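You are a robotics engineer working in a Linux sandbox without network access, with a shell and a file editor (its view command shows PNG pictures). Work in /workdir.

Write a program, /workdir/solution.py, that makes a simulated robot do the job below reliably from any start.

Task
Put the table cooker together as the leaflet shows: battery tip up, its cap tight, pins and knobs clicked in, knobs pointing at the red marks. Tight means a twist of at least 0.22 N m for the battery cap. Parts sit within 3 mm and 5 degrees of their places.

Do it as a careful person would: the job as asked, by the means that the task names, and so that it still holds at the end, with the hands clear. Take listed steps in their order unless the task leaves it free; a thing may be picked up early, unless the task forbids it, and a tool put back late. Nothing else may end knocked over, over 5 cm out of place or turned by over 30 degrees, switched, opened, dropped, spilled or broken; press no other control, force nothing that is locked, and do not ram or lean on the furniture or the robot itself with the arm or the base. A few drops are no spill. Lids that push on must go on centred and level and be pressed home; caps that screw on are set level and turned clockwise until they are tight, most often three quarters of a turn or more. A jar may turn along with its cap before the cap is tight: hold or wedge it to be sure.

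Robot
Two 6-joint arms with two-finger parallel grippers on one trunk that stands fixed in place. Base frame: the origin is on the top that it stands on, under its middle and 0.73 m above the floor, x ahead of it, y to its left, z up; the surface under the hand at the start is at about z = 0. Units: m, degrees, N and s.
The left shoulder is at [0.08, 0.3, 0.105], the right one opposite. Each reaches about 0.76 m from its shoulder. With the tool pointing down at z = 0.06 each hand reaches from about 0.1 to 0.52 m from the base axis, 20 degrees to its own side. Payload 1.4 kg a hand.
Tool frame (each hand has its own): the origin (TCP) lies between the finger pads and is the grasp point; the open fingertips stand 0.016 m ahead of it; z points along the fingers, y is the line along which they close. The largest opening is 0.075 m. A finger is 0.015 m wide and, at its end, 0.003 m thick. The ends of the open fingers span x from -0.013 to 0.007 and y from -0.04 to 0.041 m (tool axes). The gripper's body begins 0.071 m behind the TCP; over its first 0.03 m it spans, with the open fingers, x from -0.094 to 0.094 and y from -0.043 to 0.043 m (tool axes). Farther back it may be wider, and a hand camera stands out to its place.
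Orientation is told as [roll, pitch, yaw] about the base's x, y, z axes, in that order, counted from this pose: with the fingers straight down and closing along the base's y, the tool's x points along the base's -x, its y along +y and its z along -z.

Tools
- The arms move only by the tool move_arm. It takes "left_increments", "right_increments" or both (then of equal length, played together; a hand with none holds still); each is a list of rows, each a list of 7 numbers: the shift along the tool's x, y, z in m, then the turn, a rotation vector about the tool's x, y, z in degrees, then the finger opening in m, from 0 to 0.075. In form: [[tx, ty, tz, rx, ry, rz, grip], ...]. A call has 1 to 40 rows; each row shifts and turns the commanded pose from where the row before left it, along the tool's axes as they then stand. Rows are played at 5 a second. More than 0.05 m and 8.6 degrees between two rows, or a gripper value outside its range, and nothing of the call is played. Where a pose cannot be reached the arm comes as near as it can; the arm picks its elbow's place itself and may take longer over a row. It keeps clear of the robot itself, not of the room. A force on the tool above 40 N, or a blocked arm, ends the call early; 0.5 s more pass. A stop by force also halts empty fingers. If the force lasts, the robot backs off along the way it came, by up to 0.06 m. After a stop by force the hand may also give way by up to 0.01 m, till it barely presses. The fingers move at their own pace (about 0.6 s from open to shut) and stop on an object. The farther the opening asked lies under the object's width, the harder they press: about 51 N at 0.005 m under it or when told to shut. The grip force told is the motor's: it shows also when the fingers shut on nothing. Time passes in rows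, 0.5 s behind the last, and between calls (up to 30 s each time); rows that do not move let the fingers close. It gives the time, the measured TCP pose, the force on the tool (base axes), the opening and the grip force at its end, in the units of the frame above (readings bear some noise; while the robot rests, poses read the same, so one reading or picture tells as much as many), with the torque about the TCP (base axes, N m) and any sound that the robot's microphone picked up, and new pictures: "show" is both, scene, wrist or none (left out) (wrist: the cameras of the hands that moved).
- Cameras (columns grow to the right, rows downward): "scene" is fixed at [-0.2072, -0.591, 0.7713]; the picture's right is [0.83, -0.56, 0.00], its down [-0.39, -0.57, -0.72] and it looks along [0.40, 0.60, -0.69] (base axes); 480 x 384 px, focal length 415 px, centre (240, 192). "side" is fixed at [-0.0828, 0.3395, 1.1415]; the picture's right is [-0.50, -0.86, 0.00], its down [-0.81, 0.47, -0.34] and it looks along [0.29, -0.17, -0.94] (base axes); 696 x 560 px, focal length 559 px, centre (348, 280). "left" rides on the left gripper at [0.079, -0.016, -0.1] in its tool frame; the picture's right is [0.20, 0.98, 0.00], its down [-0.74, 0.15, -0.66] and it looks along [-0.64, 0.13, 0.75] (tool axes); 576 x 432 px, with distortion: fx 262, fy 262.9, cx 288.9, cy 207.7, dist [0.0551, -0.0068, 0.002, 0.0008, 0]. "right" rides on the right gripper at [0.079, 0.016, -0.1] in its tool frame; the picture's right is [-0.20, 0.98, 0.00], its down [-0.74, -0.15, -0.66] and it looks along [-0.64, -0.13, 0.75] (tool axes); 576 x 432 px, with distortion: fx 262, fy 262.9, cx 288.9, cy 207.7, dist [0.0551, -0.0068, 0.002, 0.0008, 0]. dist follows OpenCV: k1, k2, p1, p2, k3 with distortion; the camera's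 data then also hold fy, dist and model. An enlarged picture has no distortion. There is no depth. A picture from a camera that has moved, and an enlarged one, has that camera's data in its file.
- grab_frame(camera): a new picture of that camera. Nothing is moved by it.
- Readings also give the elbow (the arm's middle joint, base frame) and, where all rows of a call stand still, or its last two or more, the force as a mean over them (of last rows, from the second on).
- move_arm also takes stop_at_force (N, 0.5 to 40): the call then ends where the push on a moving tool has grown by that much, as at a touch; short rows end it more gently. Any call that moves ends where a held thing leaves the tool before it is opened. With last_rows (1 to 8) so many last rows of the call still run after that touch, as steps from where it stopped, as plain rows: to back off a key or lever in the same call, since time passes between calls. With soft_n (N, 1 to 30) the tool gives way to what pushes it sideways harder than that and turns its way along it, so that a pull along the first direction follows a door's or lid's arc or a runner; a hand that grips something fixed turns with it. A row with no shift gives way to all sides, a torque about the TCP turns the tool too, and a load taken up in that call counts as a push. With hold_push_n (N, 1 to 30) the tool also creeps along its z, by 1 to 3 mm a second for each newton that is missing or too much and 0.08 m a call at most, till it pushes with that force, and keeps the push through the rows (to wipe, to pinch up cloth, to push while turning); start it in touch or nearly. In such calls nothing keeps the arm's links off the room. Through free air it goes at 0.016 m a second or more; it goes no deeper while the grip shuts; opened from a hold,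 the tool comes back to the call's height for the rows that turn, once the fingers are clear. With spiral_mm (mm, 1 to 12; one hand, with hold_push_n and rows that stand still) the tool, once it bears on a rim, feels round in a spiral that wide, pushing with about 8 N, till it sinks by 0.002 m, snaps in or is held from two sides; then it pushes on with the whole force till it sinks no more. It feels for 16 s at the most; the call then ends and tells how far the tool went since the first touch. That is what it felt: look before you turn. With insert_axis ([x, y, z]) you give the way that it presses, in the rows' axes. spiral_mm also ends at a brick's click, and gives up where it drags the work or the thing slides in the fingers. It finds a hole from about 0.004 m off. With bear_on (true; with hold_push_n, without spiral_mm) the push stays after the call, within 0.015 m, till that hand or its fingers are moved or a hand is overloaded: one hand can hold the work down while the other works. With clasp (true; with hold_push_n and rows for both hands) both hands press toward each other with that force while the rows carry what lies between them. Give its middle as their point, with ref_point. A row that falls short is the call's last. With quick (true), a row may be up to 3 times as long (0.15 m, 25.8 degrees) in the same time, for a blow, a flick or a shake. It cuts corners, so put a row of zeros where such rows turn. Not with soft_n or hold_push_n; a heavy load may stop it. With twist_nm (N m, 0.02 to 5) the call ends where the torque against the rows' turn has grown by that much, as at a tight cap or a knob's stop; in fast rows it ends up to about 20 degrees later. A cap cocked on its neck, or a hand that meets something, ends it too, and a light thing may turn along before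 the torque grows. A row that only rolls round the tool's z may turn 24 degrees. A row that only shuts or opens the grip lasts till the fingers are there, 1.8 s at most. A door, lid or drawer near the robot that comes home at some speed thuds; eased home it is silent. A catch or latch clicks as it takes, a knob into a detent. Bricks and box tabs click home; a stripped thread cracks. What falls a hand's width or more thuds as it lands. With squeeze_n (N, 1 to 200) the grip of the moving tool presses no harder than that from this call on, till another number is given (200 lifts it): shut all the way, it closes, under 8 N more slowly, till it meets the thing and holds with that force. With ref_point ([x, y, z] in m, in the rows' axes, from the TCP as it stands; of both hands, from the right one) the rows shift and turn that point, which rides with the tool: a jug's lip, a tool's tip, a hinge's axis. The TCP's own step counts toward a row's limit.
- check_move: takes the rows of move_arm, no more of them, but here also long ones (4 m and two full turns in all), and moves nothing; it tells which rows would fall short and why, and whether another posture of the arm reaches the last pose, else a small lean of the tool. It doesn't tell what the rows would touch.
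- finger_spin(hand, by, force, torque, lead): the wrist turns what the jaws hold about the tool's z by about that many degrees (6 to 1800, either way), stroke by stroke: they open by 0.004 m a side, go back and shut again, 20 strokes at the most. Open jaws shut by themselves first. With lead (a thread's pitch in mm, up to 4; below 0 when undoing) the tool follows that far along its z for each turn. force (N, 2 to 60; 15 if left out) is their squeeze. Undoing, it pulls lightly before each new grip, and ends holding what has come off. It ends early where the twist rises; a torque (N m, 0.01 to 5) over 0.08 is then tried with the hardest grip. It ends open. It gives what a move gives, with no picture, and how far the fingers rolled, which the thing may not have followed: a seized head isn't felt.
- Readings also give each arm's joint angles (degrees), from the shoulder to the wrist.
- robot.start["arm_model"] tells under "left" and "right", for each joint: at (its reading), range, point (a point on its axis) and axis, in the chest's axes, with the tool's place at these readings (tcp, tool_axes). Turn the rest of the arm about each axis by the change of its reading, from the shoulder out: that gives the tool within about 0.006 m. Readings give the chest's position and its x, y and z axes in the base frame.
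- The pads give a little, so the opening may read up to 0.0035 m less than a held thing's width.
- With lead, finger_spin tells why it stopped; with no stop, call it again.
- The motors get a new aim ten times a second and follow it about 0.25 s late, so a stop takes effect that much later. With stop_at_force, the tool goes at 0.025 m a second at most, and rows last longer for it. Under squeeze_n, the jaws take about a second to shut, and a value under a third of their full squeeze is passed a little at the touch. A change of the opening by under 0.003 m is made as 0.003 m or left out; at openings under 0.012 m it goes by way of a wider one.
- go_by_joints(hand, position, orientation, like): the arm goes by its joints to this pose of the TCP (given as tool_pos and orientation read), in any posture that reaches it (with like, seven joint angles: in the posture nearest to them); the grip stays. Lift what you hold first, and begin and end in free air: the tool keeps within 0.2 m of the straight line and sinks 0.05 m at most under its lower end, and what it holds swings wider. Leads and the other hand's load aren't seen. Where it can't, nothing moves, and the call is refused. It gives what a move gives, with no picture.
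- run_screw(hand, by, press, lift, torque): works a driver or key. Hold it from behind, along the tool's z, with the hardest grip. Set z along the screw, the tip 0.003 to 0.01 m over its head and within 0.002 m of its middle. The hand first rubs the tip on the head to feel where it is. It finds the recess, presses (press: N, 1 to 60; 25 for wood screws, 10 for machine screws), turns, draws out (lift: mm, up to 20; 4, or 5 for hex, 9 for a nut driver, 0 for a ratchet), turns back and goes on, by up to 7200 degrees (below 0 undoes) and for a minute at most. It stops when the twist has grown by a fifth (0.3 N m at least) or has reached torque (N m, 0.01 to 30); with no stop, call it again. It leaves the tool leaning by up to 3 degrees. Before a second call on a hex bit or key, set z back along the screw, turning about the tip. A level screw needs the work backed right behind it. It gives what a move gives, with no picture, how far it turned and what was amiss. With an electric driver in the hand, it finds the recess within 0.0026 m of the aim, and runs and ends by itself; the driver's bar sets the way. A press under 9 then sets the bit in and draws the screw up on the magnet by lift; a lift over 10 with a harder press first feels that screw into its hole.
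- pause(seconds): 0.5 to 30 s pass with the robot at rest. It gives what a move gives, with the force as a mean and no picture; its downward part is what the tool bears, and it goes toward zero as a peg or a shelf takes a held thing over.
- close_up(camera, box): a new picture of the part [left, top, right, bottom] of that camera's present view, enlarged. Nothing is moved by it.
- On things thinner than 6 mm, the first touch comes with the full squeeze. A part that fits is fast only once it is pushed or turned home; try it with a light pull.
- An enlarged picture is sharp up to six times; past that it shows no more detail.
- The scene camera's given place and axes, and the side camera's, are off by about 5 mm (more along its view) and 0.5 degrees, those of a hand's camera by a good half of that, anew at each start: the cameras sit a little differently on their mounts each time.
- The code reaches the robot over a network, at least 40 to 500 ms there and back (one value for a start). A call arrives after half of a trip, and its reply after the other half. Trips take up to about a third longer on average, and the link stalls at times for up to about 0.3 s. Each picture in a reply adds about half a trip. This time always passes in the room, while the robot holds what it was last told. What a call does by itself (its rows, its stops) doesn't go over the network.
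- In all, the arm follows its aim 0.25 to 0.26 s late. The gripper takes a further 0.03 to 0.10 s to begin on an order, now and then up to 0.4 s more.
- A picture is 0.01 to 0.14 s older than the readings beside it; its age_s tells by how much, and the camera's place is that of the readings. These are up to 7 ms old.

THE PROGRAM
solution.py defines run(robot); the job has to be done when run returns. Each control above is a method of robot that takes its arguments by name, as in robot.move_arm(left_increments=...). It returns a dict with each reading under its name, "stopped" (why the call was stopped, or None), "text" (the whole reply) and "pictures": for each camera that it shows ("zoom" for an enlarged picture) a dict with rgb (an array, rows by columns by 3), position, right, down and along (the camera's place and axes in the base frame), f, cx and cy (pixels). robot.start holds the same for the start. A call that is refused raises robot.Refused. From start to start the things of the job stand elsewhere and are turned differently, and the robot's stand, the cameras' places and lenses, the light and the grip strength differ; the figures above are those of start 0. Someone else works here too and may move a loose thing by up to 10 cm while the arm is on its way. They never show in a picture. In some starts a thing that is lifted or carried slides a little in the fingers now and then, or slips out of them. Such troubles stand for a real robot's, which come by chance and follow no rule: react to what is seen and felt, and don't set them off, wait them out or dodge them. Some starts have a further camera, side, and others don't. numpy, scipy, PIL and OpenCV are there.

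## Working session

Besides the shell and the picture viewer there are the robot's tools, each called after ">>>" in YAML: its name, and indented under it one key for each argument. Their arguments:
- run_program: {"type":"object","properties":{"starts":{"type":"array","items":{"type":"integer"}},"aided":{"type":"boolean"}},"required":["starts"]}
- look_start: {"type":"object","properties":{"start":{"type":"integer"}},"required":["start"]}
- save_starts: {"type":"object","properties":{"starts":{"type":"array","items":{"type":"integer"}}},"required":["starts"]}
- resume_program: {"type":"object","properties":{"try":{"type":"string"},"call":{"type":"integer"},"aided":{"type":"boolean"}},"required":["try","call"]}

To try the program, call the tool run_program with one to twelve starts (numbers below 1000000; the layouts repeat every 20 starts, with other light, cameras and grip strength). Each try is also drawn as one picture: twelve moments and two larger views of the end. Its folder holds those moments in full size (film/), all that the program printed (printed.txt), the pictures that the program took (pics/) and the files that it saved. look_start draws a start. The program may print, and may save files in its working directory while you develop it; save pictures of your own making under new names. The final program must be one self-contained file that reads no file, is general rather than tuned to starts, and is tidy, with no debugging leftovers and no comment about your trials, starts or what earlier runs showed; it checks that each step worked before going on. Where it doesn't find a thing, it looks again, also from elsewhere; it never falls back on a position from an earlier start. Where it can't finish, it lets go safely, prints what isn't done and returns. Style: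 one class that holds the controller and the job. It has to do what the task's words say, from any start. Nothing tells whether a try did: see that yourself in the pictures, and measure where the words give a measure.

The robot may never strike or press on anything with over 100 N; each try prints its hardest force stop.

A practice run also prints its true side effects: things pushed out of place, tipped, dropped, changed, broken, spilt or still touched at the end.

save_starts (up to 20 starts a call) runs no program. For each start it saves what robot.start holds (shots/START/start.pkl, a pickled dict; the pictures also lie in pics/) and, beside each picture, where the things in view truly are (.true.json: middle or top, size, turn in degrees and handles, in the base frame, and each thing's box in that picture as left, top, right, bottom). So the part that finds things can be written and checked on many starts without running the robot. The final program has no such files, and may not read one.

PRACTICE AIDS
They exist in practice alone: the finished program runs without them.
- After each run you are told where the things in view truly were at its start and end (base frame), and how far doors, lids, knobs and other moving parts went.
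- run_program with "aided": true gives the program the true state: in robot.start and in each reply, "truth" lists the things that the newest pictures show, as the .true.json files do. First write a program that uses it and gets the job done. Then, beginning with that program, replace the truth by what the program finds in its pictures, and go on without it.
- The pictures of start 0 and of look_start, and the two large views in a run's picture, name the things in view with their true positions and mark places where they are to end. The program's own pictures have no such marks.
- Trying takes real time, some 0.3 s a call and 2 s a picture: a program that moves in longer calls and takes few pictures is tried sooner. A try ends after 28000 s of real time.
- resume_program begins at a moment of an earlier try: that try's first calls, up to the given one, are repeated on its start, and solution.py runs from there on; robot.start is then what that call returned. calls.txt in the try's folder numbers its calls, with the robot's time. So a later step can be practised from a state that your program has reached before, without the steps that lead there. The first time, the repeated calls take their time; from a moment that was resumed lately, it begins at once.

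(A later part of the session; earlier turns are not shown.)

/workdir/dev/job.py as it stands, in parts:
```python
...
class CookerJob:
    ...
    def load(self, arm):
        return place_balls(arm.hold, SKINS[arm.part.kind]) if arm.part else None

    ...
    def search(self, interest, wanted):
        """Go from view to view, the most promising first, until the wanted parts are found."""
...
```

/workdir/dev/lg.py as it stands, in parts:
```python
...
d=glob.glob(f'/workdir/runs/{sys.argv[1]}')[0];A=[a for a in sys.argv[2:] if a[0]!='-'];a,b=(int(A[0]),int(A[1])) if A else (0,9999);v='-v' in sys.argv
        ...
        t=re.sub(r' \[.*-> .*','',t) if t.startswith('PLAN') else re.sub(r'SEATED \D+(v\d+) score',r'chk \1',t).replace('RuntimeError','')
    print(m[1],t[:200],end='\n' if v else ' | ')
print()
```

```bash
cd /workdir/dev; for s in 76 79 81 80 85 88; do echo $s; grep CHECKPOINT ../runs/021_start$s/log.txt | awk '{printf "%s:n%s r%s c%s t%d | ", $3,$1,$5,$7,$9}'; echo; done; python lg.py 021_start76
```

```text
76
survey:n147 r318 c52 t322 | 00:n182 r420 c56 t407 | 01:n222 r572 c62 t509 | 02:n287 r841 c83 t688 | 03:n318 r937 c90 t762 | 04:n366 r1190 c100 t892 | 05:n425 r1418 c112 t1045 | 06:n458 r1540 c121 t1122 | 07:n522 r1741 c133 t1286 | 08:n556 r1885 c145 t1375 | 09:n622 r2131 c163 t1525 | 10:n655 r2243 c172 t1598 | 11:n688 r2382 c182 t1670 | 12:n721 r2502 c192 t1741 | 13:n757 r2652 c197 t1832 | 14:n853 r3273 c225 t2132 | 15:n883 r3363 c232 t2199 | 16:n914 r3458 c239 t2271 | 17:n978 r3696 c253 t2424 | 18:n1015 r3879 c261 t2506 | 
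79
survey:n177 r347 c61 t329 | 00:n209 r431 c66 t402 | 01:n256 r611 c73 t514 | 02:n321 r824 c84 t660 | 03:n352 r903 c89 t720 | 04:n383 r993 c97 t781 | 05:n413 r1086 c105 t842 | 06:n445 r1199 c114 t912 | 07:n525 r1448 c130 t1083 | 08:n561 r1672 c144 t1171 | 09:n599 r1805 c153 t1255 | 10:n634 r1931 c163 t1328 | 
81
survey:n194 r451 c75 t473 | 00:n229 r575 c81 t573 | 01:n316 r938 c103 t837 | 02:n385 r1232 c116 t1028 | 03:n415 r1348 c124 t1103 | 04:n448 r1509 c132 t1192 | 05:n486 r1696 c140 t1303 | 06:n514 r1784 c148 t1370 | 07:n570 r1943 c158 t1506 | 08:n603 r2086 c172 t1598 | 09:n638 r2244 c182 t1686 | 
80
survey:n131 r265 c51 t236 | 00:n162 r349 c56 t303 | 01:n232 r566 c65 t456 | 02:n302 r831 c87 t638 | 03:n342 r932 c95 t714 | 04:n373 r1035 c104 t777 | 06:n421 r1365 c227 t974 | 
85
survey:n169 r347 c63 t318 | 00:n204 r445 c68 t397 | 01:n272 r672 c78 t559 | 02:n371 r980 c92 t787 | 03:n403 r1085 c100 t858 | 04:n434 r1178 c108 t924 | 05:n470 r1358 c116 t1017 | 06:n499 r1467 c125 t1077 | 07:n542 r1608 c138 t1171 | 08:n578 r1774 c147 t1265 | 
88
survey:n266 r639 c102 t657 | 00:n302 r757 c106 t756 | 01:n407 r1117 c124 t1052 | 02:n479 r1394 c136 t1238 | 03:n510 r1514 c145 t1320 | 04:n548 r1729 c152 t1426 | 05:n580 r1829 c160 t1504 | 06:n612 r1941 c168 t1584 | 07:n645 r2046 c175 t1662 | 08:n678 r2234 c189 t1755 | 09:n735 r2529 c205 t1908 | 10:n885 r3203 c246 t2296 | 11:n918 r3311 c257 t2372 | 12:n951 r3428 c272 t2453 | 13:n1014 r3797 c280 t2639 | 
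77 > search arr(200, 304) list19  | 147 PLAN drip pan left final=True c0.3 t27 | 182 chk v182 0.83 [1.1 -0.5 -0.2 0.1 0.1 0. ] | 182 PLAN copper pin left final=True c3.9 t-45 | 212 < feel_round 0.00641 | 216 EXTRA {'heard': 'snap'} | 222 chk v222 0.91 [0. -0.1 -0.2 -0.3 -0.1 -0. ] | 222 PLAN white pin left final=False c0.0 t90 | 245 PLAN white pin left final=True c4.9 t-45 | 276 < feel_round 0.007083 | 281 EXTRA {'heard': 'snap'} | 287 chk v287 0.84 [0. 0.1 0.4 -0.2 0.7 0. ] | 287 PLAN burner head left final=True c0.4 t10 | 318 chk v318 0.79 [-0.4 0.1 0. -0.2 0.3 0. ] | 318 PLAN flame ring left final=True c2.8 t-20 | 351 < feel_round 0.003152 | 366 chk v366 0.82 [0.6 -0.6 0.7 0.2 -0.1 0. ] | 366 PLAN wind guard left final=False c0.2 t0 | 391 PLAN crown left final=True c12.8 t50 | 425 chk v425 0.91 [2.3 0.8 -0.6 -0.3 0. -0. ] | 425 PLAN ring cover left final=True c3.2 t30 | 458 chk v458 0.83 [-0.8 -0.9 -0. -0.2 0.3 0. ] | 458 PLAN crown cover right final=False c1.5 t-20 | 487 PLAN crown cover left final=True c0.8 t10 | 522 chk v522 0.86 [-0.9 -0.2 1.6 -0.7 1.3 -0. ] | 522 PLAN wind guard left final=True c1.6 t10 | 556 chk v556 0.73 [-1.8 -0.2 -0.7 -1.1 -0.1 -0.5] | 556 PLAN pot rest left final=False c1.0 t20 | 590 chk v590 0.72 [0.6 -1. 0.2 0.2 -0.5 -0.3] | 590 PLAN pot rest left final=True c3.4 t0 | 622 chk v622 0.78 [-0.1 1.8 1.3 -0.1 -0.4 0.2] | 622 PLAN pot rest left final=True c2.0 t10 | 655 chk v655 0.92 [0.6 1.4 -0.3 0.7 0.4 -0.2] | 655 PLAN pot rest left final=True c0.4 t20 | 688 chk v688 0.73 [-0.3 -1.1 0.2 0.3 0.3 0.2] | 688 PLAN pot rest left final=True c2.0 t0 | 721 chk v721 0.83 [-0.2 0.5 1.4 -0.6 -0.8 -0.4] | 721 PLAN battery left final=True c2.5 t30 | 757 chk v757 0.64 [-0.4 -0.5 -1.3 -0.7 0.6 -0. ] | 757 PLAN cap left final=True c1.1 t-20 | 790 chk v790 0.72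 [0.7 0.3 -1.1 -0.1 0.2 -0. ] | 790 PLAN turn left stroke 150 t10 | 802 STROKE True turned 149.6 T [-0.1, 0.24, 0.07] F [-7.3, 0.3, -0.1] q [-8.94 25.14 82.36 71.83 11.86 67.28] | 810 STROKE True turned 149.1 T [0.03, -0.02, 0.12] F [-4.5, 0.4, -0.6] q [-9.32 24.99 82.65 71.52 11.06 66.93] | 819 STROKE True turned 149.2 T [0.05, 0.54, 0.12] F [-3.1, 0.7, 1.7] q [-9.1 24.95 82.8 71.45 11.29 67.07] | 828 STROKE True turned 149.3 T [-0.01, -0.36, 0.12] F [-9.7, 1.5, 0.5] q [-9.25 25. 82.91 71.27 11.16 67.2 ] | 836 STOPPED stopped in row 19 (left hand): the torque grew by the amount asked; the commanded pose is now the measured one | 836 STROKE False turned 141.0 T [0.09, -0.23, -0.03] F [-0.8, -0.5, -1.3] q [-9. 25.12 83.22 69.61 10.46 58.73] | 844 STOPPED stopped in row 4 (left hand): the torque grew by the amount asked; the commanded pose is now the measured one | 844 STROKE False turned 0.6 T [0.05, 0.23, 0.0] F [1.4, 0.3, 1.3] q [-5.54 25.69 82.51 72.61 -8.78 -77.6 ] | 850 STOPPED stopped in row 5 (left hand): the torque grew by the amount asked; the commanded pose is now the measured one | 850 STROKE False turned 1.8 T [0.14, 0.14, -0.17] F [1.1, 0.7, 0.9] q [-5.43 24.88 83.27 71.69 -8.51 -76.05] | 853 PLAN collar left final=True c1.6 t-10 | 883 chk v883 0.75 [1.1 -0.3 -1.7 -0.2 -0.3 0. ] | 883 PLAN collar left final=True c1.5 t0 | 914 chk v914 0.84 [0.2 -0.5 0.2 0.4 0.5 0. ] | 914 PLAN black knob right final=False c0.0 t0 | 939 PLAN black knob left final=True c1.1 t-10 | 972 EXTRA {'heard': 'snap'} | 978 chk v978 0.79 [-0.1 0.3 1.9 -0.9 0. -0.2] | 978 PLAN red knob left final=True c0.9 t10 | 1009 EXTRA {'heard': 'snap'} | 1015 chk v1015 0.77 [0.5 -0. 0.8 -0.6 -1. 0.3] | 
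```

View /workdir/runs/021_start76/film.png

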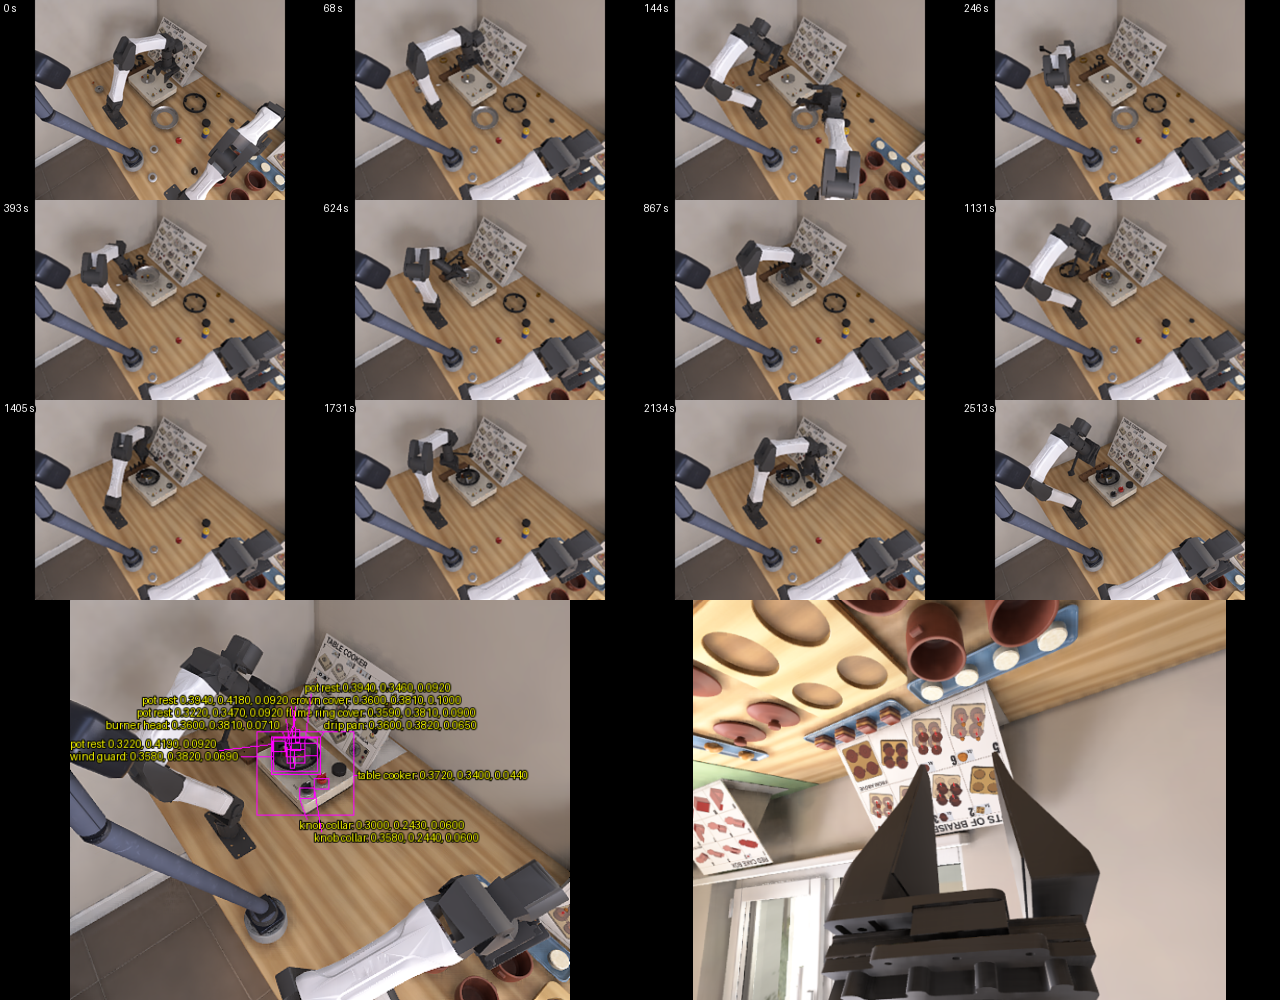

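```bash
cd /workdir/dev; cp job.py /workdir/dev/job_v021.py; python lg.py 021_start79 177 | cut -c1-7000
```

```text
Traceback (most recent call last):
  File "/workdir/dev/lg.py", line 3, in <module>
    d=glob.glob(f'/workdir/runs/{sys.argv[1]}')[0];A=[a for a in sys.argv[2:] if a[0]!='-'];a,b=(int(A[0]),int(A[1])) if A else (0,9999);v='-v' in sys.argv
                                                                                                               ~^^^
IndexError: list index out of range
```

```bash
cd /workdir/dev; python - <<'EOF'
s=open('lg.py').read()
s=s.replace("a,b=(int(A[0]),int(A[1])) if A else (0,9999)","a,b=[int(x) for x in A]+[0,9999][len(A):]")
s=s.replace("        t=re.sub(r' \\[.*-> .*','',t) if","""        if t.startswith('STROKE'): t='S'+t.split()[1][0]+t.split()[3]
        if 'torque grew' in t: continue
        t=t.replace('; the commanded pose is now the measured one','').replace('final=True','F').replace('final=False','f').replace('PLAN ','PLAN')
        if t.startswith('SEATED'):
            e=[float(x) for x in re.findall(r'-?[\\d.]+',t[t.index('['):])];sc=float(re.search(r'score ([\\d.]+)',t)[1])
            if sc>.6 and max(map(abs,e[:3]))<2.5 and max(map(abs,e[3:]))<2.5: t='ok'
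        t=re.sub(r' \\[.*-> .*','',t) if""")
s=s.replace("    print(m[1],t[:200],end=","    print(m[1],t[:200].replace('PLAN','*').replace(\"EXTRA {'heard': \",'{'),end=")
open('lg.py','w').write(s)
EOF
python lg.py 021_start79 177 760| cut -c1-5000
```

```text
177 *drip pan right F c0.3 t27 | 209 ok | 209 *copper pin left F c4.9 t-45 | 216 *hemmed 1 False | 245 < feel_round 0.007546 | 250 {'snap'} | 256 chk v256 0.84 [1.3 -1.4 1.7 -2.2 -2.6 0. ] | 256 *white pin left f c0.2 t-70 | 281 *white pin left F c4.0 t-45 | 309 < feel_round 0.007255 | 315 {'snap'} | 321 ok | 321 *burner head left F c0.4 t10 | 352 ok | 352 *flame ring left F c0.3 t10 | 383 ok | 383 *crown left F c1.0 t10 | 413 ok | 413 *ring cover left F c0.9 t-20 | 445 ok | 445 *crown cover right f c0.8 t20 | 459 STOPPED stopped in row 8 (right hand): the held thing left the tool | 459 ! pick: ('the right arm was held up: stopped in row 8 (right hand): the held thing left the tool') | 462 > search_cooker crown cover  | 462 > search arr(200, 304) (crown cover)  | 467 *crown cover right f c1.2 t-20 | 492 *crown cover left F c1.1 t-10 | 525 ok | 525 *wind guard right F c5.3 t30 | 557 EXTRA {'right OOR': "row 1 (row 1: the arm can't take that pose from this posture; short by 0.0 m and 3.0 degrees)"} | 561 ok | 561 *pot rest left F c1.5 t0 | 599 ok | 599 *pot rest left F c0.1 t10 | 634 ok | 634 *pot rest left F c0.4 t20 | 664 < feel_round 0.0146 | 677 < feel_round 0.0165 | 688 < feel_round 0.01564 | 690 ! insert: ('the pot rest does not go in') | 692 *held f c0.2 [392.9 377.0 4.0 yaw -94.8 tilt 0.0] | 708 < feel_round 0.01662 | 721 < feel_round 0.009465 | 727 ok | 727 *pot rest left F c0.4 t10 | 758 < feel_round 0.01523 | 
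```

```bash
cd /workdir/dev; python lg.py 021_start79 634 692 -v | cut -c1-150; python lg.py 021_start79 760 | cut -c1-3000
```

```text
634 SEATED pot rest v634 score 0.91 [-0.1 2.4 1.2 -0.3 -0.5 0.2]
634 < check_seat True
634 > fit_part pot rest[392.9 377.0 4.0 yaw -94.8 tilt 0.0] 
634 * pot rest left final=True c0.4 t20 [392.9 377.0 4.0 yaw -94.8 tilt 0.0] -> [312.2 247.3 64.0 yaw -135.0 tilt 0.0]
634 > approach 
638 < sight_seat [391.7 380.7 4.7 yaw -94.8 tilt 1.8]
639 match pot rest v639 merit 0.74 score 0.76
639 < sight_part [391.9 380.6 4.7 yaw -95.0 tilt 1.7]
640 settle x1 [-0.2 0.2 0.9 -0.4 -0.2 0.2]
641 settle x1 [-0.8 -0.6 0.9 0.2 -0.1 -0. ]
642 < sight_seat [392.9 379.6 4.9 yaw -95.1 tilt 2.0]
643 match pot rest v643 merit 0.74 score 0.76
643 < sight_part [393.3 379.1 5.1 yaw -95.5 tilt 1.5]
644 settle x1 [0.1 -0.7 -0. 0.1 -0. -0.1]
644 < approach [393.3 379.1 5.1 yaw -95.5 tilt 1.5]
645 grip 0.0 5.3 54.8
647 match pot rest v647 merit 0.58 score 0.60
647 match pot rest v647 merit 0.58 score 0.60
647 load change [3.3 0.1 -1.2 0.5 -1.8 -0.3] vs plan (tool) [3.5 -0.2 -0. ] opening 5.3
647 < pick True
651 match pot rest v651 merit 0.57 score 0.62
651 match pot rest v651 merit 0.57 score 0.62
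651 load change [-0.1 -0.1 -0.1 -0.2 -0. 0. ] vs plan (tool) [3.4 -0.1 0.2] opening 5.3
652 < sight_seat [311.0 249.6 64.9 yaw -134.7 tilt 0.8]
653 lower 33.5 -> 32.4 [0.7 -2.3 32.5 -0.2 -0.2 0.2] F [-2.8, 1.7, -2.7]
654 settle x1 [0.1 -0.1 0.1 0. -0. 0.1]
655 match pot rest v655 merit 0.55 score 0.69
655 match pot rest v655 merit 0.54 score 0.69
655 load change [-0.6 -0.2 0.5 -0.4 0.8 -0.1] vs plan (tool) [2.7 0.1 -0.1] opening 5.3
656 < sight_seat [311.2 250.4 64.8 yaw -134.4 tilt 0.6]
659 settle x3 [0.6 -0.9 -0.6 -0.2 0.1 -0.1]
660 lower 13.5 -> 14.9 [-0.1 0.9 14.9 0.2 0.1 -0.1] F [-1.1, 0.2, -1.1]
661 lower 12.9 -> 14.7 [-0.3 0.6 14.7 0. 0.1 -0.1] F [0.5, 0.7, 2.3]
664 < feel_round 0.0146
665 lower 12.6 -> 14.5 [1.7 0.2 14.5 -0.1 -0.3 -0.2] F [-1.7, 0.4, 2.2]
665 > touch_up left 0.001034 
666 lower 21.5 -> 24.0 [-0.1 2.4 24. 0.2 0.1 -0.3] F [0.1, -0.2, -0.8]
667 settle x1 [0.6 -0.3 -1. -0.1 -0.1 -0.1]
668 match pot rest v668 merit 0.58 score 0.74
668 load change [-1. -0.3 0.8 -0.6 1.5 -0.2] vs plan (tool) [2.1 0.2 -1.9] opening 5.3
669 < sight_seat [311.0 250.4 64.8 yaw -134.4 tilt 0.7]
672 settle x3 [0.2 -1.5 -0.9 -0. -0. 0.1]
673 lower 13.5 -> 16.6 [-0.9 0.8 16.6 0.5 0.4 -0.2] F [-0.9, 0.1, 0.4]
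674 lower 14.6 -> 16.3 [-0.7 0.6 16.3 0.1 0.2 0. ] F [-1.2, -0.4, 2.3]
677 < feel_round 0.0165
678 lower 14.5 -> 16.5 [0.1 0.1 16.5 -0.1 0.2 -0.1] F [1.3, 0.8, 3.9]
678 > touch_up left -0.001043 
679 lower 21.5 -> 22.1 [-1.2 1.3 22. 0. 0. -0.3] F [1.4, -0.3, -0.2]
680 settle x1 [-0.1 0.6 1.1 0. -0. -0.2]
681 match pot rest v681 merit 0.56 score 0.71
681 match pot rest v681 merit 0.56 score 0.72
681 load change [0.6 0.1 0.3 0.1 -0.3 0. ] vs plan (tool) [1.9 0.2 -1. ] opening 5.3
682 < sight_seat [310.9 249.3 64.8 yaw -134.6 tilt 0.8]
683 settle x1 [0.1 -0.5 -0.3 0. -0. 0. ]
684 lower 13.5 -> 15.9 [-1. 1. 15.9 0.5 0.2 -0. ] F [-0.7, -0.3, 0.4]
685 lower 13.9 -> 15.7 [0.1 1.6 15.7 0.3 0.1 -0.2] F [0.1, -0.1, 3.3]
688 < feel_round 0.01564
689 lower 13.6 -> 15.8 [0.2 0.2 15.8 0.2 -0.1 -0. ] F [0.8, -0.5, 3.3]
689 > touch_up left -0.000285 
690 lower 21.5 -> 22.6 [-1.5 2.4 22.6 0.2 -0.2 -0.2] F [3.8, -1.3, 1.6]
690 ! insert: RuntimeError('the pot rest does not go in')
690 ! put: RuntimeError('the pot rest does not go in')
690 ! advance: RuntimeError('the pot rest does not go in')
690 > recover 
692 * held final=False c0.2 [392.9 377.0 4.0 yaw -94.8 tilt 0.0]

770 < feel_round 0.01589 | 783 < feel_round 0.01533 | 785 ! insert: ('the pot rest does not go in') | 787 *held f c0.0 [392.9 377.0 4.0 yaw -94.8 tilt 0.0] | 804 < feel_round 0.01624 | 817 < feel_round 0.01599 | 828 < feel_round 0.01627 | 830 ! insert: ('the pot rest does not go in') | 832 *held f c0.0 [392.9 377.0 4.0 yaw -94.8 tilt 0.0] | 849 < feel_round 0.01576 | 861 < feel_round 0.01692 | 873 < feel_round 0.01546 | 875 ! insert: ('the pot rest does not go in') | 877 *held f c0.0 [392.9 377.0 4.0 yaw -94.8 tilt 0.0] | 892 < feel_round 0.0153 | 905 < feel_round 0.01566 | 918 < feel_round 0.01675 | 920 ! insert: ('the pot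 rest does not go in') | 922 *held f c0.0 [392.9 377.0 4.0 yaw -94.8 tilt 0.0] | 939 < feel_round 0.01522 | 950 < feel_round 0.01512 | 961 < feel_round 0.0157 | 963 ! insert: ('the pot rest does not go in') | 965 *held f c0.0 [392.9 377.0 4.0 yaw -94.8 tilt 0.0] | 981 < feel_round 0.01618 | 994 < feel_round 0.01659 | 1007 < feel_round 0.009156 | 1013 ok | 1013 *pot rest left F c0.4 t-10 | 1043 < feel_round 0.01054 | 1056 < feel_round 0.01541 | 1069 < feel_round 0.01676 | 1071 ! insert: ('the pot rest does not go in') | 1073 *held f c0.0 [392.9 377.0 4.0 yaw -94.8 tilt 0.0] | 1080 ! insert: Quit('real time limit') | 
```

```bash
cd /workdir/dev; cat ovl.py; cat raw.py; python ovl.py 021_start79 643 647 655 656 668 681
```

```text
import sys,glob,cv2;sys.path.insert(0,'/workdir/dev')
from show import sheet
"""ovl.py RUN s:n s:n ..."""
F=[min(glob.glob(f'/workdir/runs/{sys.argv[1]}*start{a.split(":")[0]}/ov/*.jpg'),key=lambda f:abs(int(f[-8:-4])+.1-int(a.split(":")[1]))) for a in sys.argv[2:]];w=576 if len(F)<4 else 432
sheet([cv2.imread(f)[:,:,::-1] for f in F],'/tmp/a.png',min(len(F),1750//w),(w,w*3//4))
import sys,glob;sys.path.insert(0,'/workdir/dev')
from debug import *
from show import sheet
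"""raw.py RUN s:n ...: raw snapshots"""
I=[]
for a in sys.argv[2:]:
    s,n=a.split(':');f=min(glob.glob(f'/workdir/runs/{sys.argv[1]}*start{s}/snap/*.pkl'),key=lambda f:abs(int(f[-8:-4])+.1-int(n)))
    I.append(gam(pickle.load(open(f,'rb'))[1].rgb,.55))
w=576 if len(I)<7 else 432
sheet(I,'/tmp/a.png',min(len(I),1750//w),(w,w*3//4))Traceback (most recent call last):
  File "/workdir/dev/ovl.py", line 4, in <module>
    F=[min(glob.glob(f'/workdir/runs/{sys.argv[1]}*start{a.split(":")[0]}/ov/*.jpg'),key=lambda f:abs(int(f[-8:-4])+.1-int(a.split(":")[1]))) for a in sys.argv[2:]];w=576 if len(F)<4 else 432
       ~~~^^^^^^^^^^^^^^^^^^^^^^^^^^^^^^^^^^^^^^^^^^^^^^^^^^^^^^^^^^^^^^^^^^^^^^^^^^^^^^^^^^^^^^^^^^^^^^^^^^^^^^^^^^^^^^^^^^^^^^^^^^^^^^^^^^^
ValueError: min() iterable argument is empty
```

View /tmp/a.png

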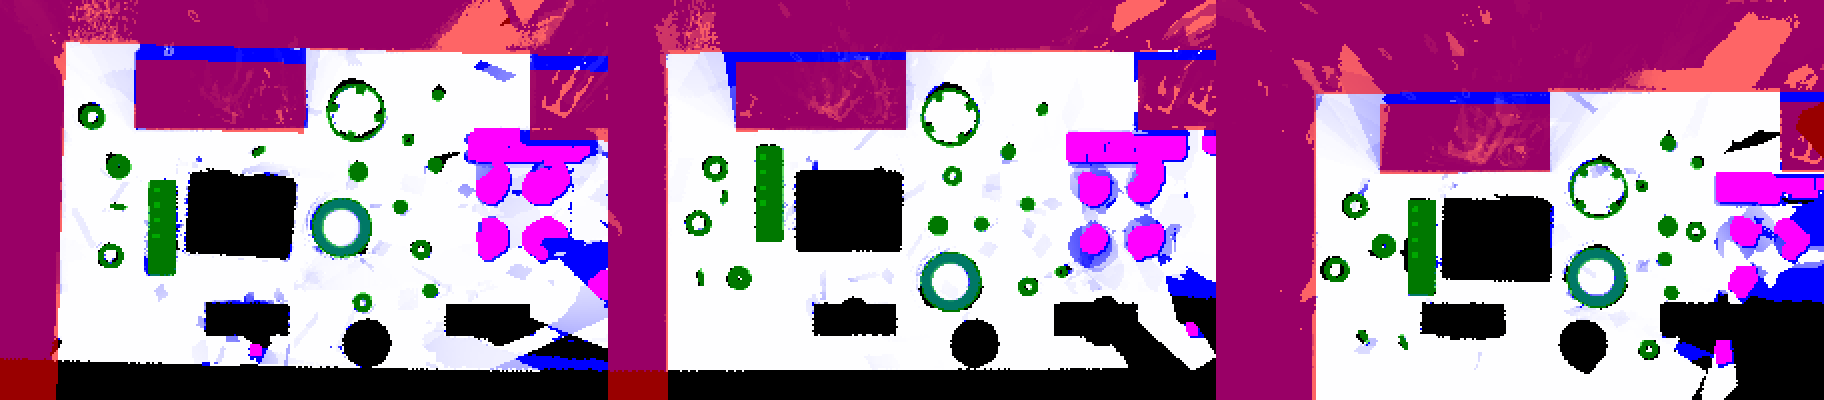

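```bash
cd /workdir/dev; python - <<'EOF'
s=open('ovl.py').read().replace("w=576 if len(F)<4 else 432","w=576 if len(F)<7 else 432");open('ovl.py','w').write(s)
EOF
python ovl.py 021 79:643 79:647 79:655 79:656 79:668 79:681
```

```text
(no output)
```

View /tmp/a.png

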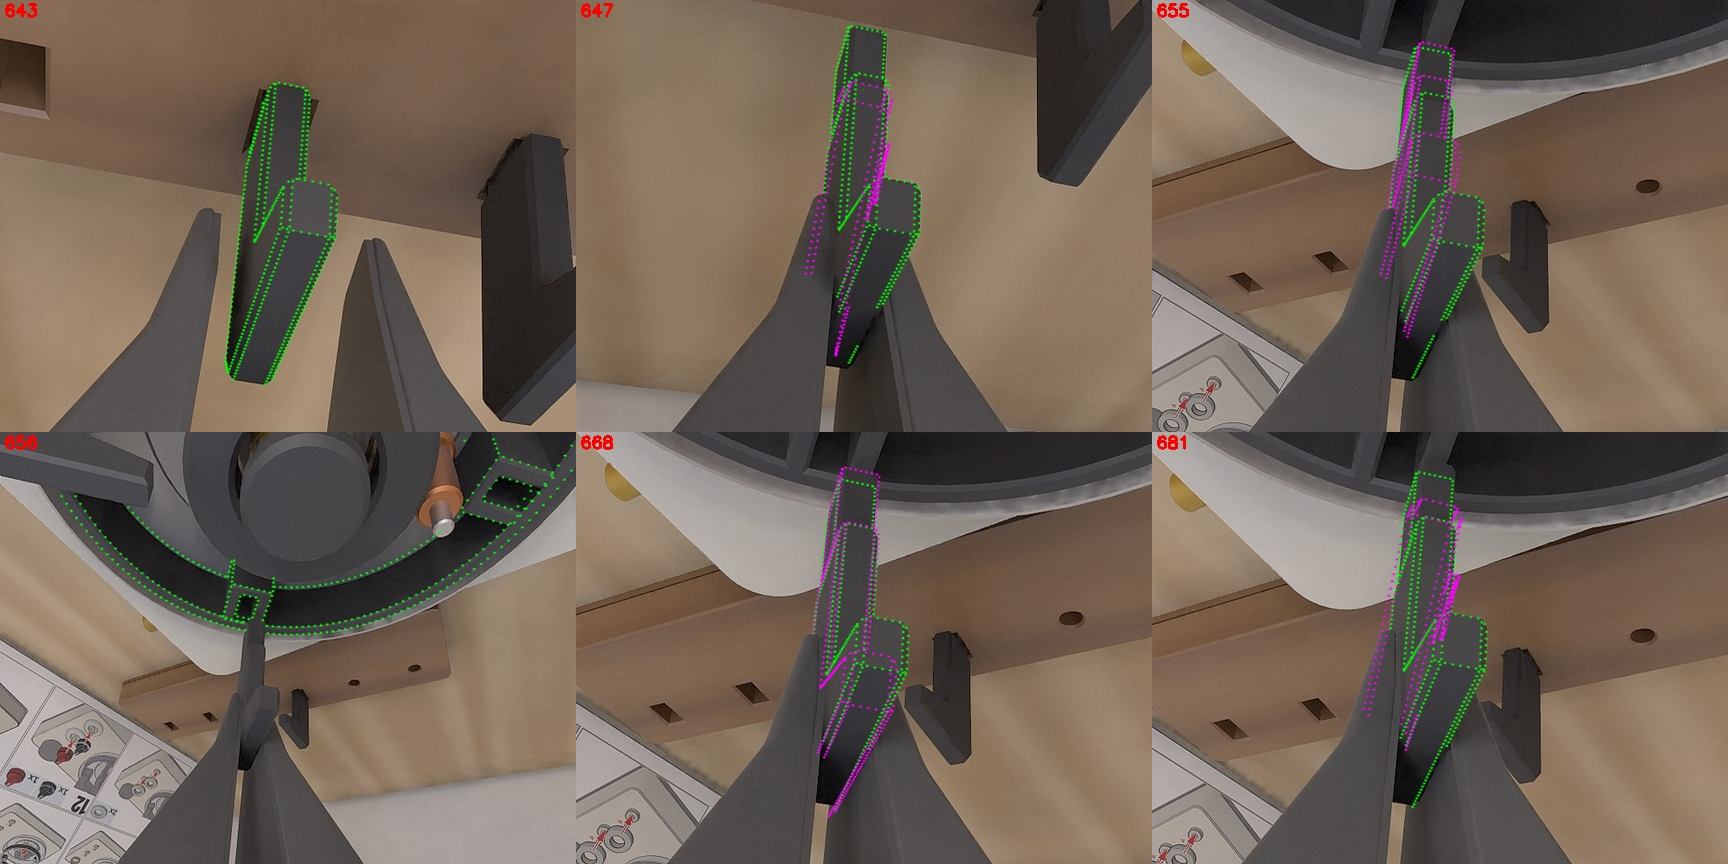

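```bash
cd /workdir/dev; echo 81; python lg.py 021_start81 194 800| cut -c1-3500; echo 88;  python lg.py 021_start88 266 | cut -c1-4500
```

```text
81
194 *drip pan right F c0.2 t27 | 229 ok | 229 *copper pin left f c0.0 t90 | 254 *copper pin left F c5.3 t-45 | 287 < feel_round 0.008172 | 306 < feel_round 0.005847 | 310 {'snap'} | 316 ok | 316 *white pin left f c0.1 t-100 | 342 *white pin left F c4.6 t-45 | 373 < feel_round 0.007395 | 379 {'snap'} | 385 ok | 385 *burner head left F c0.4 t10 | 415 ok | 415 *flame ring left F c2.3 t-30 | 442 < feel_round 0.0004438 | 448 ok | 448 *crown left F c3.1 t-30 | 480 < feel_round 0.004635 | 486 ok | 486 *ring cover left F c0.6 t10 | 514 ok | 514 *crown cover right f c0.3 t0 | 521 *hemmed 1 False | 540 *crown cover left F c0.7 t10 | 570 ok | 570 *wind guard left F c1.4 t10 | 603 ok | 603 *pot rest left F c1.6 t0 | 638 ok | 638 *pot rest left F c0.1 t10 | 651 *held F c1.4 [300.1 208.4 64.0 yaw 133.2 tilt 0.0] | 655 *held f c0.0 [292.5 420.5 4.0 yaw -90.2 tilt 0.0] | 672 < feel_round 0.01947 | 686 < feel_round 0.01936 | 700 < feel_round 0.01938 | 702 ! insert: ('the pot rest does not go in') | 704 *held f c0.0 [292.5 420.5 4.0 yaw -90.2 tilt 0.0] | 720 < feel_round 0.01734 | 733 < feel_round 0.01704 | 744 < feel_round 0.01723 | 746 ! insert: ('the pot rest does not go in') | 748 *held f c0.4 [330.5 420.4 4.0 yaw -90.2 tilt 0.0] | 764 < feel_round 0.01276 | 776 < feel_round 0.01557 | 788 < feel_round 0.01583 | 790 ! insert: ('the pot rest does not go in') | 792 *held f c0.2 [330.5 420.4 4.0 yaw -90.2 tilt 0.0] | 
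88
266 *drip pan left F c0.2 t27 | 281 *held F c0.2 [336.0 158.7 56.0 yaw 2.6 tilt 0.0] | 302 chk v302 0.78 [-1.6 2.5 2.8 -2.1 -1.2 0. ] | 302 *ring cover left f c0.2 t10 | 318 {'thud'} | 326 *copper pin left f c0.0 t-90 | 331 < pick False | 331 > search_cooker copper pin  | 331 > search arr(200, 304) (copper pin)  | 337 *copper pin left f c8.7 t70 | 364 *copper pin left F c4.1 t-45 | 396 < feel_round 0.007237 | 401 {'snap'} | 407 ok | 407 *white pin left f c4.0 t90 | 433 *white pin left F c4.1 t-45 | 438 *hemmed 1 True | 438 < pick False | 438 *white pin left F c4.1 t-45 | 443 *hemmed 1 False | 468 < feel_round 0.007851 | 473 {'snap'} | 479 ok | 479 *burner head left F c0.4 t10 | 510 ok | 510 *flame ring left F c0.2 t0 | 542 < feel_round 0.00217 | 548 ok | 548 *crown right F c3.8 t30 | 580 ok | 580 *ring cover left F c0.4 t10 | 612 ok | 612 *crown cover right F c4.3 t30 | 645 ok | 645 *wind guard right F c4.9 t30 | 678 ok | 678 > search arr(200, 304) (pot rest)  | 687 *pot rest left F c2.9 t0 | 720 < feel_round 0.017 | 735 ok | 735 *pot rest left f c2.1 t10 | 769 ok | 769 *pot rest left f c4.0 t0 | 800 < feel_round 0.01652 | 816 ok | 816 *pot rest left f c2.8 t0 | 850 chk v850 0.59 [-0.2 -0.3 0.8 -0.5 -0.5 0.1] | 850 *pot rest left F c0.4 t20 | 879 < feel_round 0.008632 | 885 ok | 885 *pot rest left F c2.8 t0 | 918 ok | 918 *pot rest left F c0.1 t10 | 951 ok | 951 *battery right F c2.2 t20 | 985 < feel_round 0.05012 | 996 < feel_round 0.05043 | 1014 ok | 1014 *cap right F c1.0 t-10 | 1047 chk v1047 0.75 [3.4 1.2 -4.5 0.7 -0.3 0. ] | 1047 *turn left stroke 140 t20 | 1064 ST140.4 | 1076 ST139.1 | 1085 ST138.9 | 1093 ST139.1 | 1103 ! screw: Quit('real time limit') | 
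```

```bash
cd /workdir/dev; echo 85; python lg.py 021_start85 169 760| cut -c1-3500; echo 80;  python lg.py 021_start80 131 640| cut -c1-3500; python - <<'EOF'
import json,glob
f=glob.glob('/workdir/shots/0/pics/*scene.true.json')[0];d=json.load(open(f))
for t in (d if isinstance(d,list) else d.get('things',d)):
    if 'rest' in str(t) or 'guard' in str(t): print(t)
EOF
```

```text
85
169 *drip pan right F c0.3 t27 | 204 ok | 204 *copper pin left f c0.0 t-80 | 230 *copper pin left F c4.1 t-45 | 261 < feel_round 0.007135 | 266 {'snap'} | 272 ok | 272 *ring cover left f c0.0 t0 | 295 *white pin left F c0.9 t-40 | 300 < pick False | 300 *white pin left F c1.9 t-40 | 304 < pick False | 304 *white pin left f c0.0 t-80 | 328 *white pin right F c4.3 t-45 | 335 *hemmed 1 False | 361 < feel_round 0.005757 | 365 {'snap'} | 371 ok | 371 *burner head left F c0.4 t10 | 403 ok | 403 *flame ring left F c0.3 t10 | 434 ok | 434 *crown left F c1.1 t-10 | 463 < feel_round 0.008892 | 470 ok | 470 *ring cover left F c0.4 t10 | 499 ok | 499 *crown cover right F c7.5 t38 | 505 < pick False | 505 > search_cooker crown cover  | 505 > search arr(200, 304) (crown cover)  | 510 *crown cover right F c7.6 t38 | 515 *hemmed 1 False | 542 ok | 542 *wind guard left F c3.9 t-30 | 578 ok | 578 *pot rest left F c1.7 t0 | 584 < pick False | 584 > search_cooker pot rest  | 584 > search arr(200, 304) (pot rest)  | 741 ! advance: ('the pot rest is nowhere to be seen') | 743 > search_cooker pot rest  | 743 > search arr(200, 304) (pot rest)  | 
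80
131 *drip pan right F c0.2 t27 | 162 ok | 162 *copper pin left f c10.0 t-70 | 191 *copper pin left F c4.3 t-40 | 220 < feel_round 0.007792 | 226 {'snap'} | 232 ok | 232 *white pin left f c2.5 t120 | 260 *white pin left F c4.6 t-45 | 290 < feel_round 0.008 | 296 {'snap'} | 302 ok | 302 *burner head left F c0.4 t10 | 307 < pick False | 307 > search_cooker burner head  | 307 > search arr(200, 304) (burner head)  | 312 *burner head left F c0.4 t10 | 342 ok | 342 *flame ring left F c0.2 t0 | 373 ok | 373 ! advance: ('the hands cannot get at the crown') | 391 ! fit_part: ('the crown could not be fitted: the hands cannot get at the crown') | 391 *ring cover left F c0.6 t10 | 421 ok | 421 *crown cover right f c0.4 t0 | 450 *crown cover left F c1.4 t-10 | 481 chk v481 0.51 [3. -5.3 -0.4 -6. -2.6 -0. ] | 486 chk v486 0.84 [6.3 -5.4 -4.9 -8.4 -8. -0. ] | 486 *crown cover 0.0025 left F c3.8 t10 | 516 chk v516 0.87 [-3.7 -0.9 -5.5 -0.3 2.1 -0. ] | 521 chk v521 0.85 [-3.9 -1. -5.2 -0.7 2. 0. ] | 521 *crown cover left F c9.0 t38 | 552 chk v552 0.44 [-5.8 -4.3 -4.7 -2.2 3. 0. ] | 557 chk v557 0.40 [-3.6 -2.8 -4.6 1.3 -3.4 -0. ] | 557 > search_cooker crown cover  | 557 > search arr(200, 304) (crown cover)  | 
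{'name': 'wind guard', 'centre': [0.411, -0.06, 0.011], 'size': [0.141, 0.141, 0.022], 'yaw': -89.0, 'tilt': 0, 'foot_top_z': [0.0, 0.022], 'box': [293, 177, 325, 218]}
{'name': 'pot rest', 'centre': [0.378, 0.418, 0.032], 'size': [0.04, 0.006, 0.056], 'yaw': -82.0, 'tilt': 0, 'foot_top_z': [0.004, 0.06], 'box': [209, 103, 218, 115]}
{'name': 'pot rest', 'centre': [0.341, 0.413, 0.032], 'size': [0.04, 0.006, 0.056], 'yaw': -82.0, 'tilt': 0, 'foot_top_z': [0.004, 0.06], 'box': [200, 107, 209, 120]}
{'name': 'pot rest', 'centre': [0.303, 0.407, 0.032], 'size': [0.04, 0.006, 0.056], 'yaw': -82.0, 'tilt': 0, 'foot_top_z': [0.004, 0.06], 'box': [190, 112, 199, 124]}
{'name': 'pot rest', 'centre': [0.265, 0.402, 0.032], 'size': [0.04, 0.006, 0.056], 'yaw': -82.0, 'tilt': 0, 'foot_top_z': [0.004, 0.06], 'box': [180, 116, 190, 129]}
```

```bash
cd /workdir/dev; python lg.py 021_start81 638 672 -v | cut -c1-150;python lg.py 021_start85 578 584 -v | cut -c1-150; python ovl.py 021 81:647 81:651 81:655 81:663 85:583 85:584
```

```text
638 SEATED pot rest v638 score 0.79 [-0.4 0.6 1.6 -0. 0.1 0.3]
638 < check_seat True
638 > fit_part pot rest[254.5 420.6 4.0 yaw -90.2 tilt 0.0] 
638 * pot rest left final=True c0.1 t10 [292.5 420.5 4.0 yaw -90.2 tilt 0.0] -> [300.1 208.4 64.0 yaw 133.2 tilt 0.0]
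638 > approach 
642 < sight_seat [295.7 420.2 3.0 yaw -90.2 tilt 1.7]
643 match pot rest v643 merit 0.75 score 0.76
643 < sight_part [296.1 420.1 3.0 yaw -90.4 tilt 1.4]
644 settle x1 [-0.7 -0. 0.6 -0.3 -0.3 0.1]
645 settle x1 [-0.3 0.5 0. -0.1 0. -0.1]
646 < sight_seat [296.4 419.6 3.3 yaw -90.2 tilt 1.7]
647 match pot rest v647 merit 0.78 score 0.79
647 < sight_part [296.8 419.1 3.5 yaw -90.5 tilt 1.2]
648 settle x1 [0.3 -0.1 0.2 0. -0. 0.1]
648 < approach [296.8 419.1 3.5 yaw -90.5 tilt 1.2]
649 grip 0.0 5.3 57.2
651 match pot rest v651 merit 0.47 score 0.54
651 match pot rest v651 merit 0.47 score 0.54
651 load change [-6.1 -1.4 -4.3 -2.5 8.5 -1.5] vs plan (tool) [-5. 1.3 5.5] opening 5.3
651 < pick True
651 * held final=True c1.4 [300.1 208.4 64.0 yaw 133.2 tilt 0.0]
655 match pot rest v655 merit 0.40 score 0.52
655 match pot rest v655 merit 0.42 score 0.54
655 load change [-5.8 -2.7 -1. -3. 6.9 0.1] vs plan (tool) [-10.8 3.9 6.5] opening 5.3
655 * held final=False c0.0 [292.5 420.5 4.0 yaw -90.2 tilt 0.0]
659 match pot rest v659 merit 0.47 score 0.59
659 match pot rest v659 merit 0.44 score 0.56
659 load change [-1.5 -0.1 1.1 -0.1 1.6 0.1] vs plan (tool) [-12.2 3.9 5.3] opening 5.3
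660 < sight_seat [297.6 417.6 4.2 yaw -90.3 tilt 0.4]
661 lower 33.5 -> 32.2 [-1.8 -3.7 32.2 -0.7 0.8 0. ] F [-2.8, -3.1, -1.3]
662 settle x1 [0.4 1.2 -0.6 0.3 -0.1 0.1]
663 match pot rest v663 merit 0.37 score 0.47
663 match pot rest v663 merit 0.54 score 0.69
663 load change [-2.9 -2.4 -0.8 -2.4 4.3 -0.1] vs plan (tool) [-15.2 6.3 5.5] opening 5.3
664 < sight_seat [297.9 416.8 3.8 yaw -90.5 tilt 0.5]
667 settle x3 [0. -0.9 -1.6 -0.4 0.1 0.1]
668 lower 13.5 -> 19.5 [0.9 1.3 19.5 0.6 -0.4 0.3] F [0.1, 1.7, 4.4]
669 lower 17.5 -> 19.1 [0.7 1.2 19.1 0.3 -0.2 0.1] F [-0.3, 1.3, 6.2]
672 < feel_round 0.01947

578 SEATED wind guard v578 score 0.79 [-1.6 -1.3 -0.9 -0.3 -1. -0.5]
578 < check_seat True
578 > fit_part pot rest[376.7 342.9 4.0 yaw -90.2 tilt 0.0] 
578 * pot rest left final=True c1.7 t0 [490.7 342.4 4.0 yaw -90.2 tilt 0.0] -> [324.2 132.4 64.0 yaw 42.6 tilt 0.0]
578 > approach 
583 < sight_seat [489.8 343.0 3.0 yaw -89.9 tilt 0.6]
584 match pot rest v584 merit 0.29 score 0.38
584 < pick False
584 > search_cooker pot rest 
584 > search arr(200, 304) (pot rest) 
```

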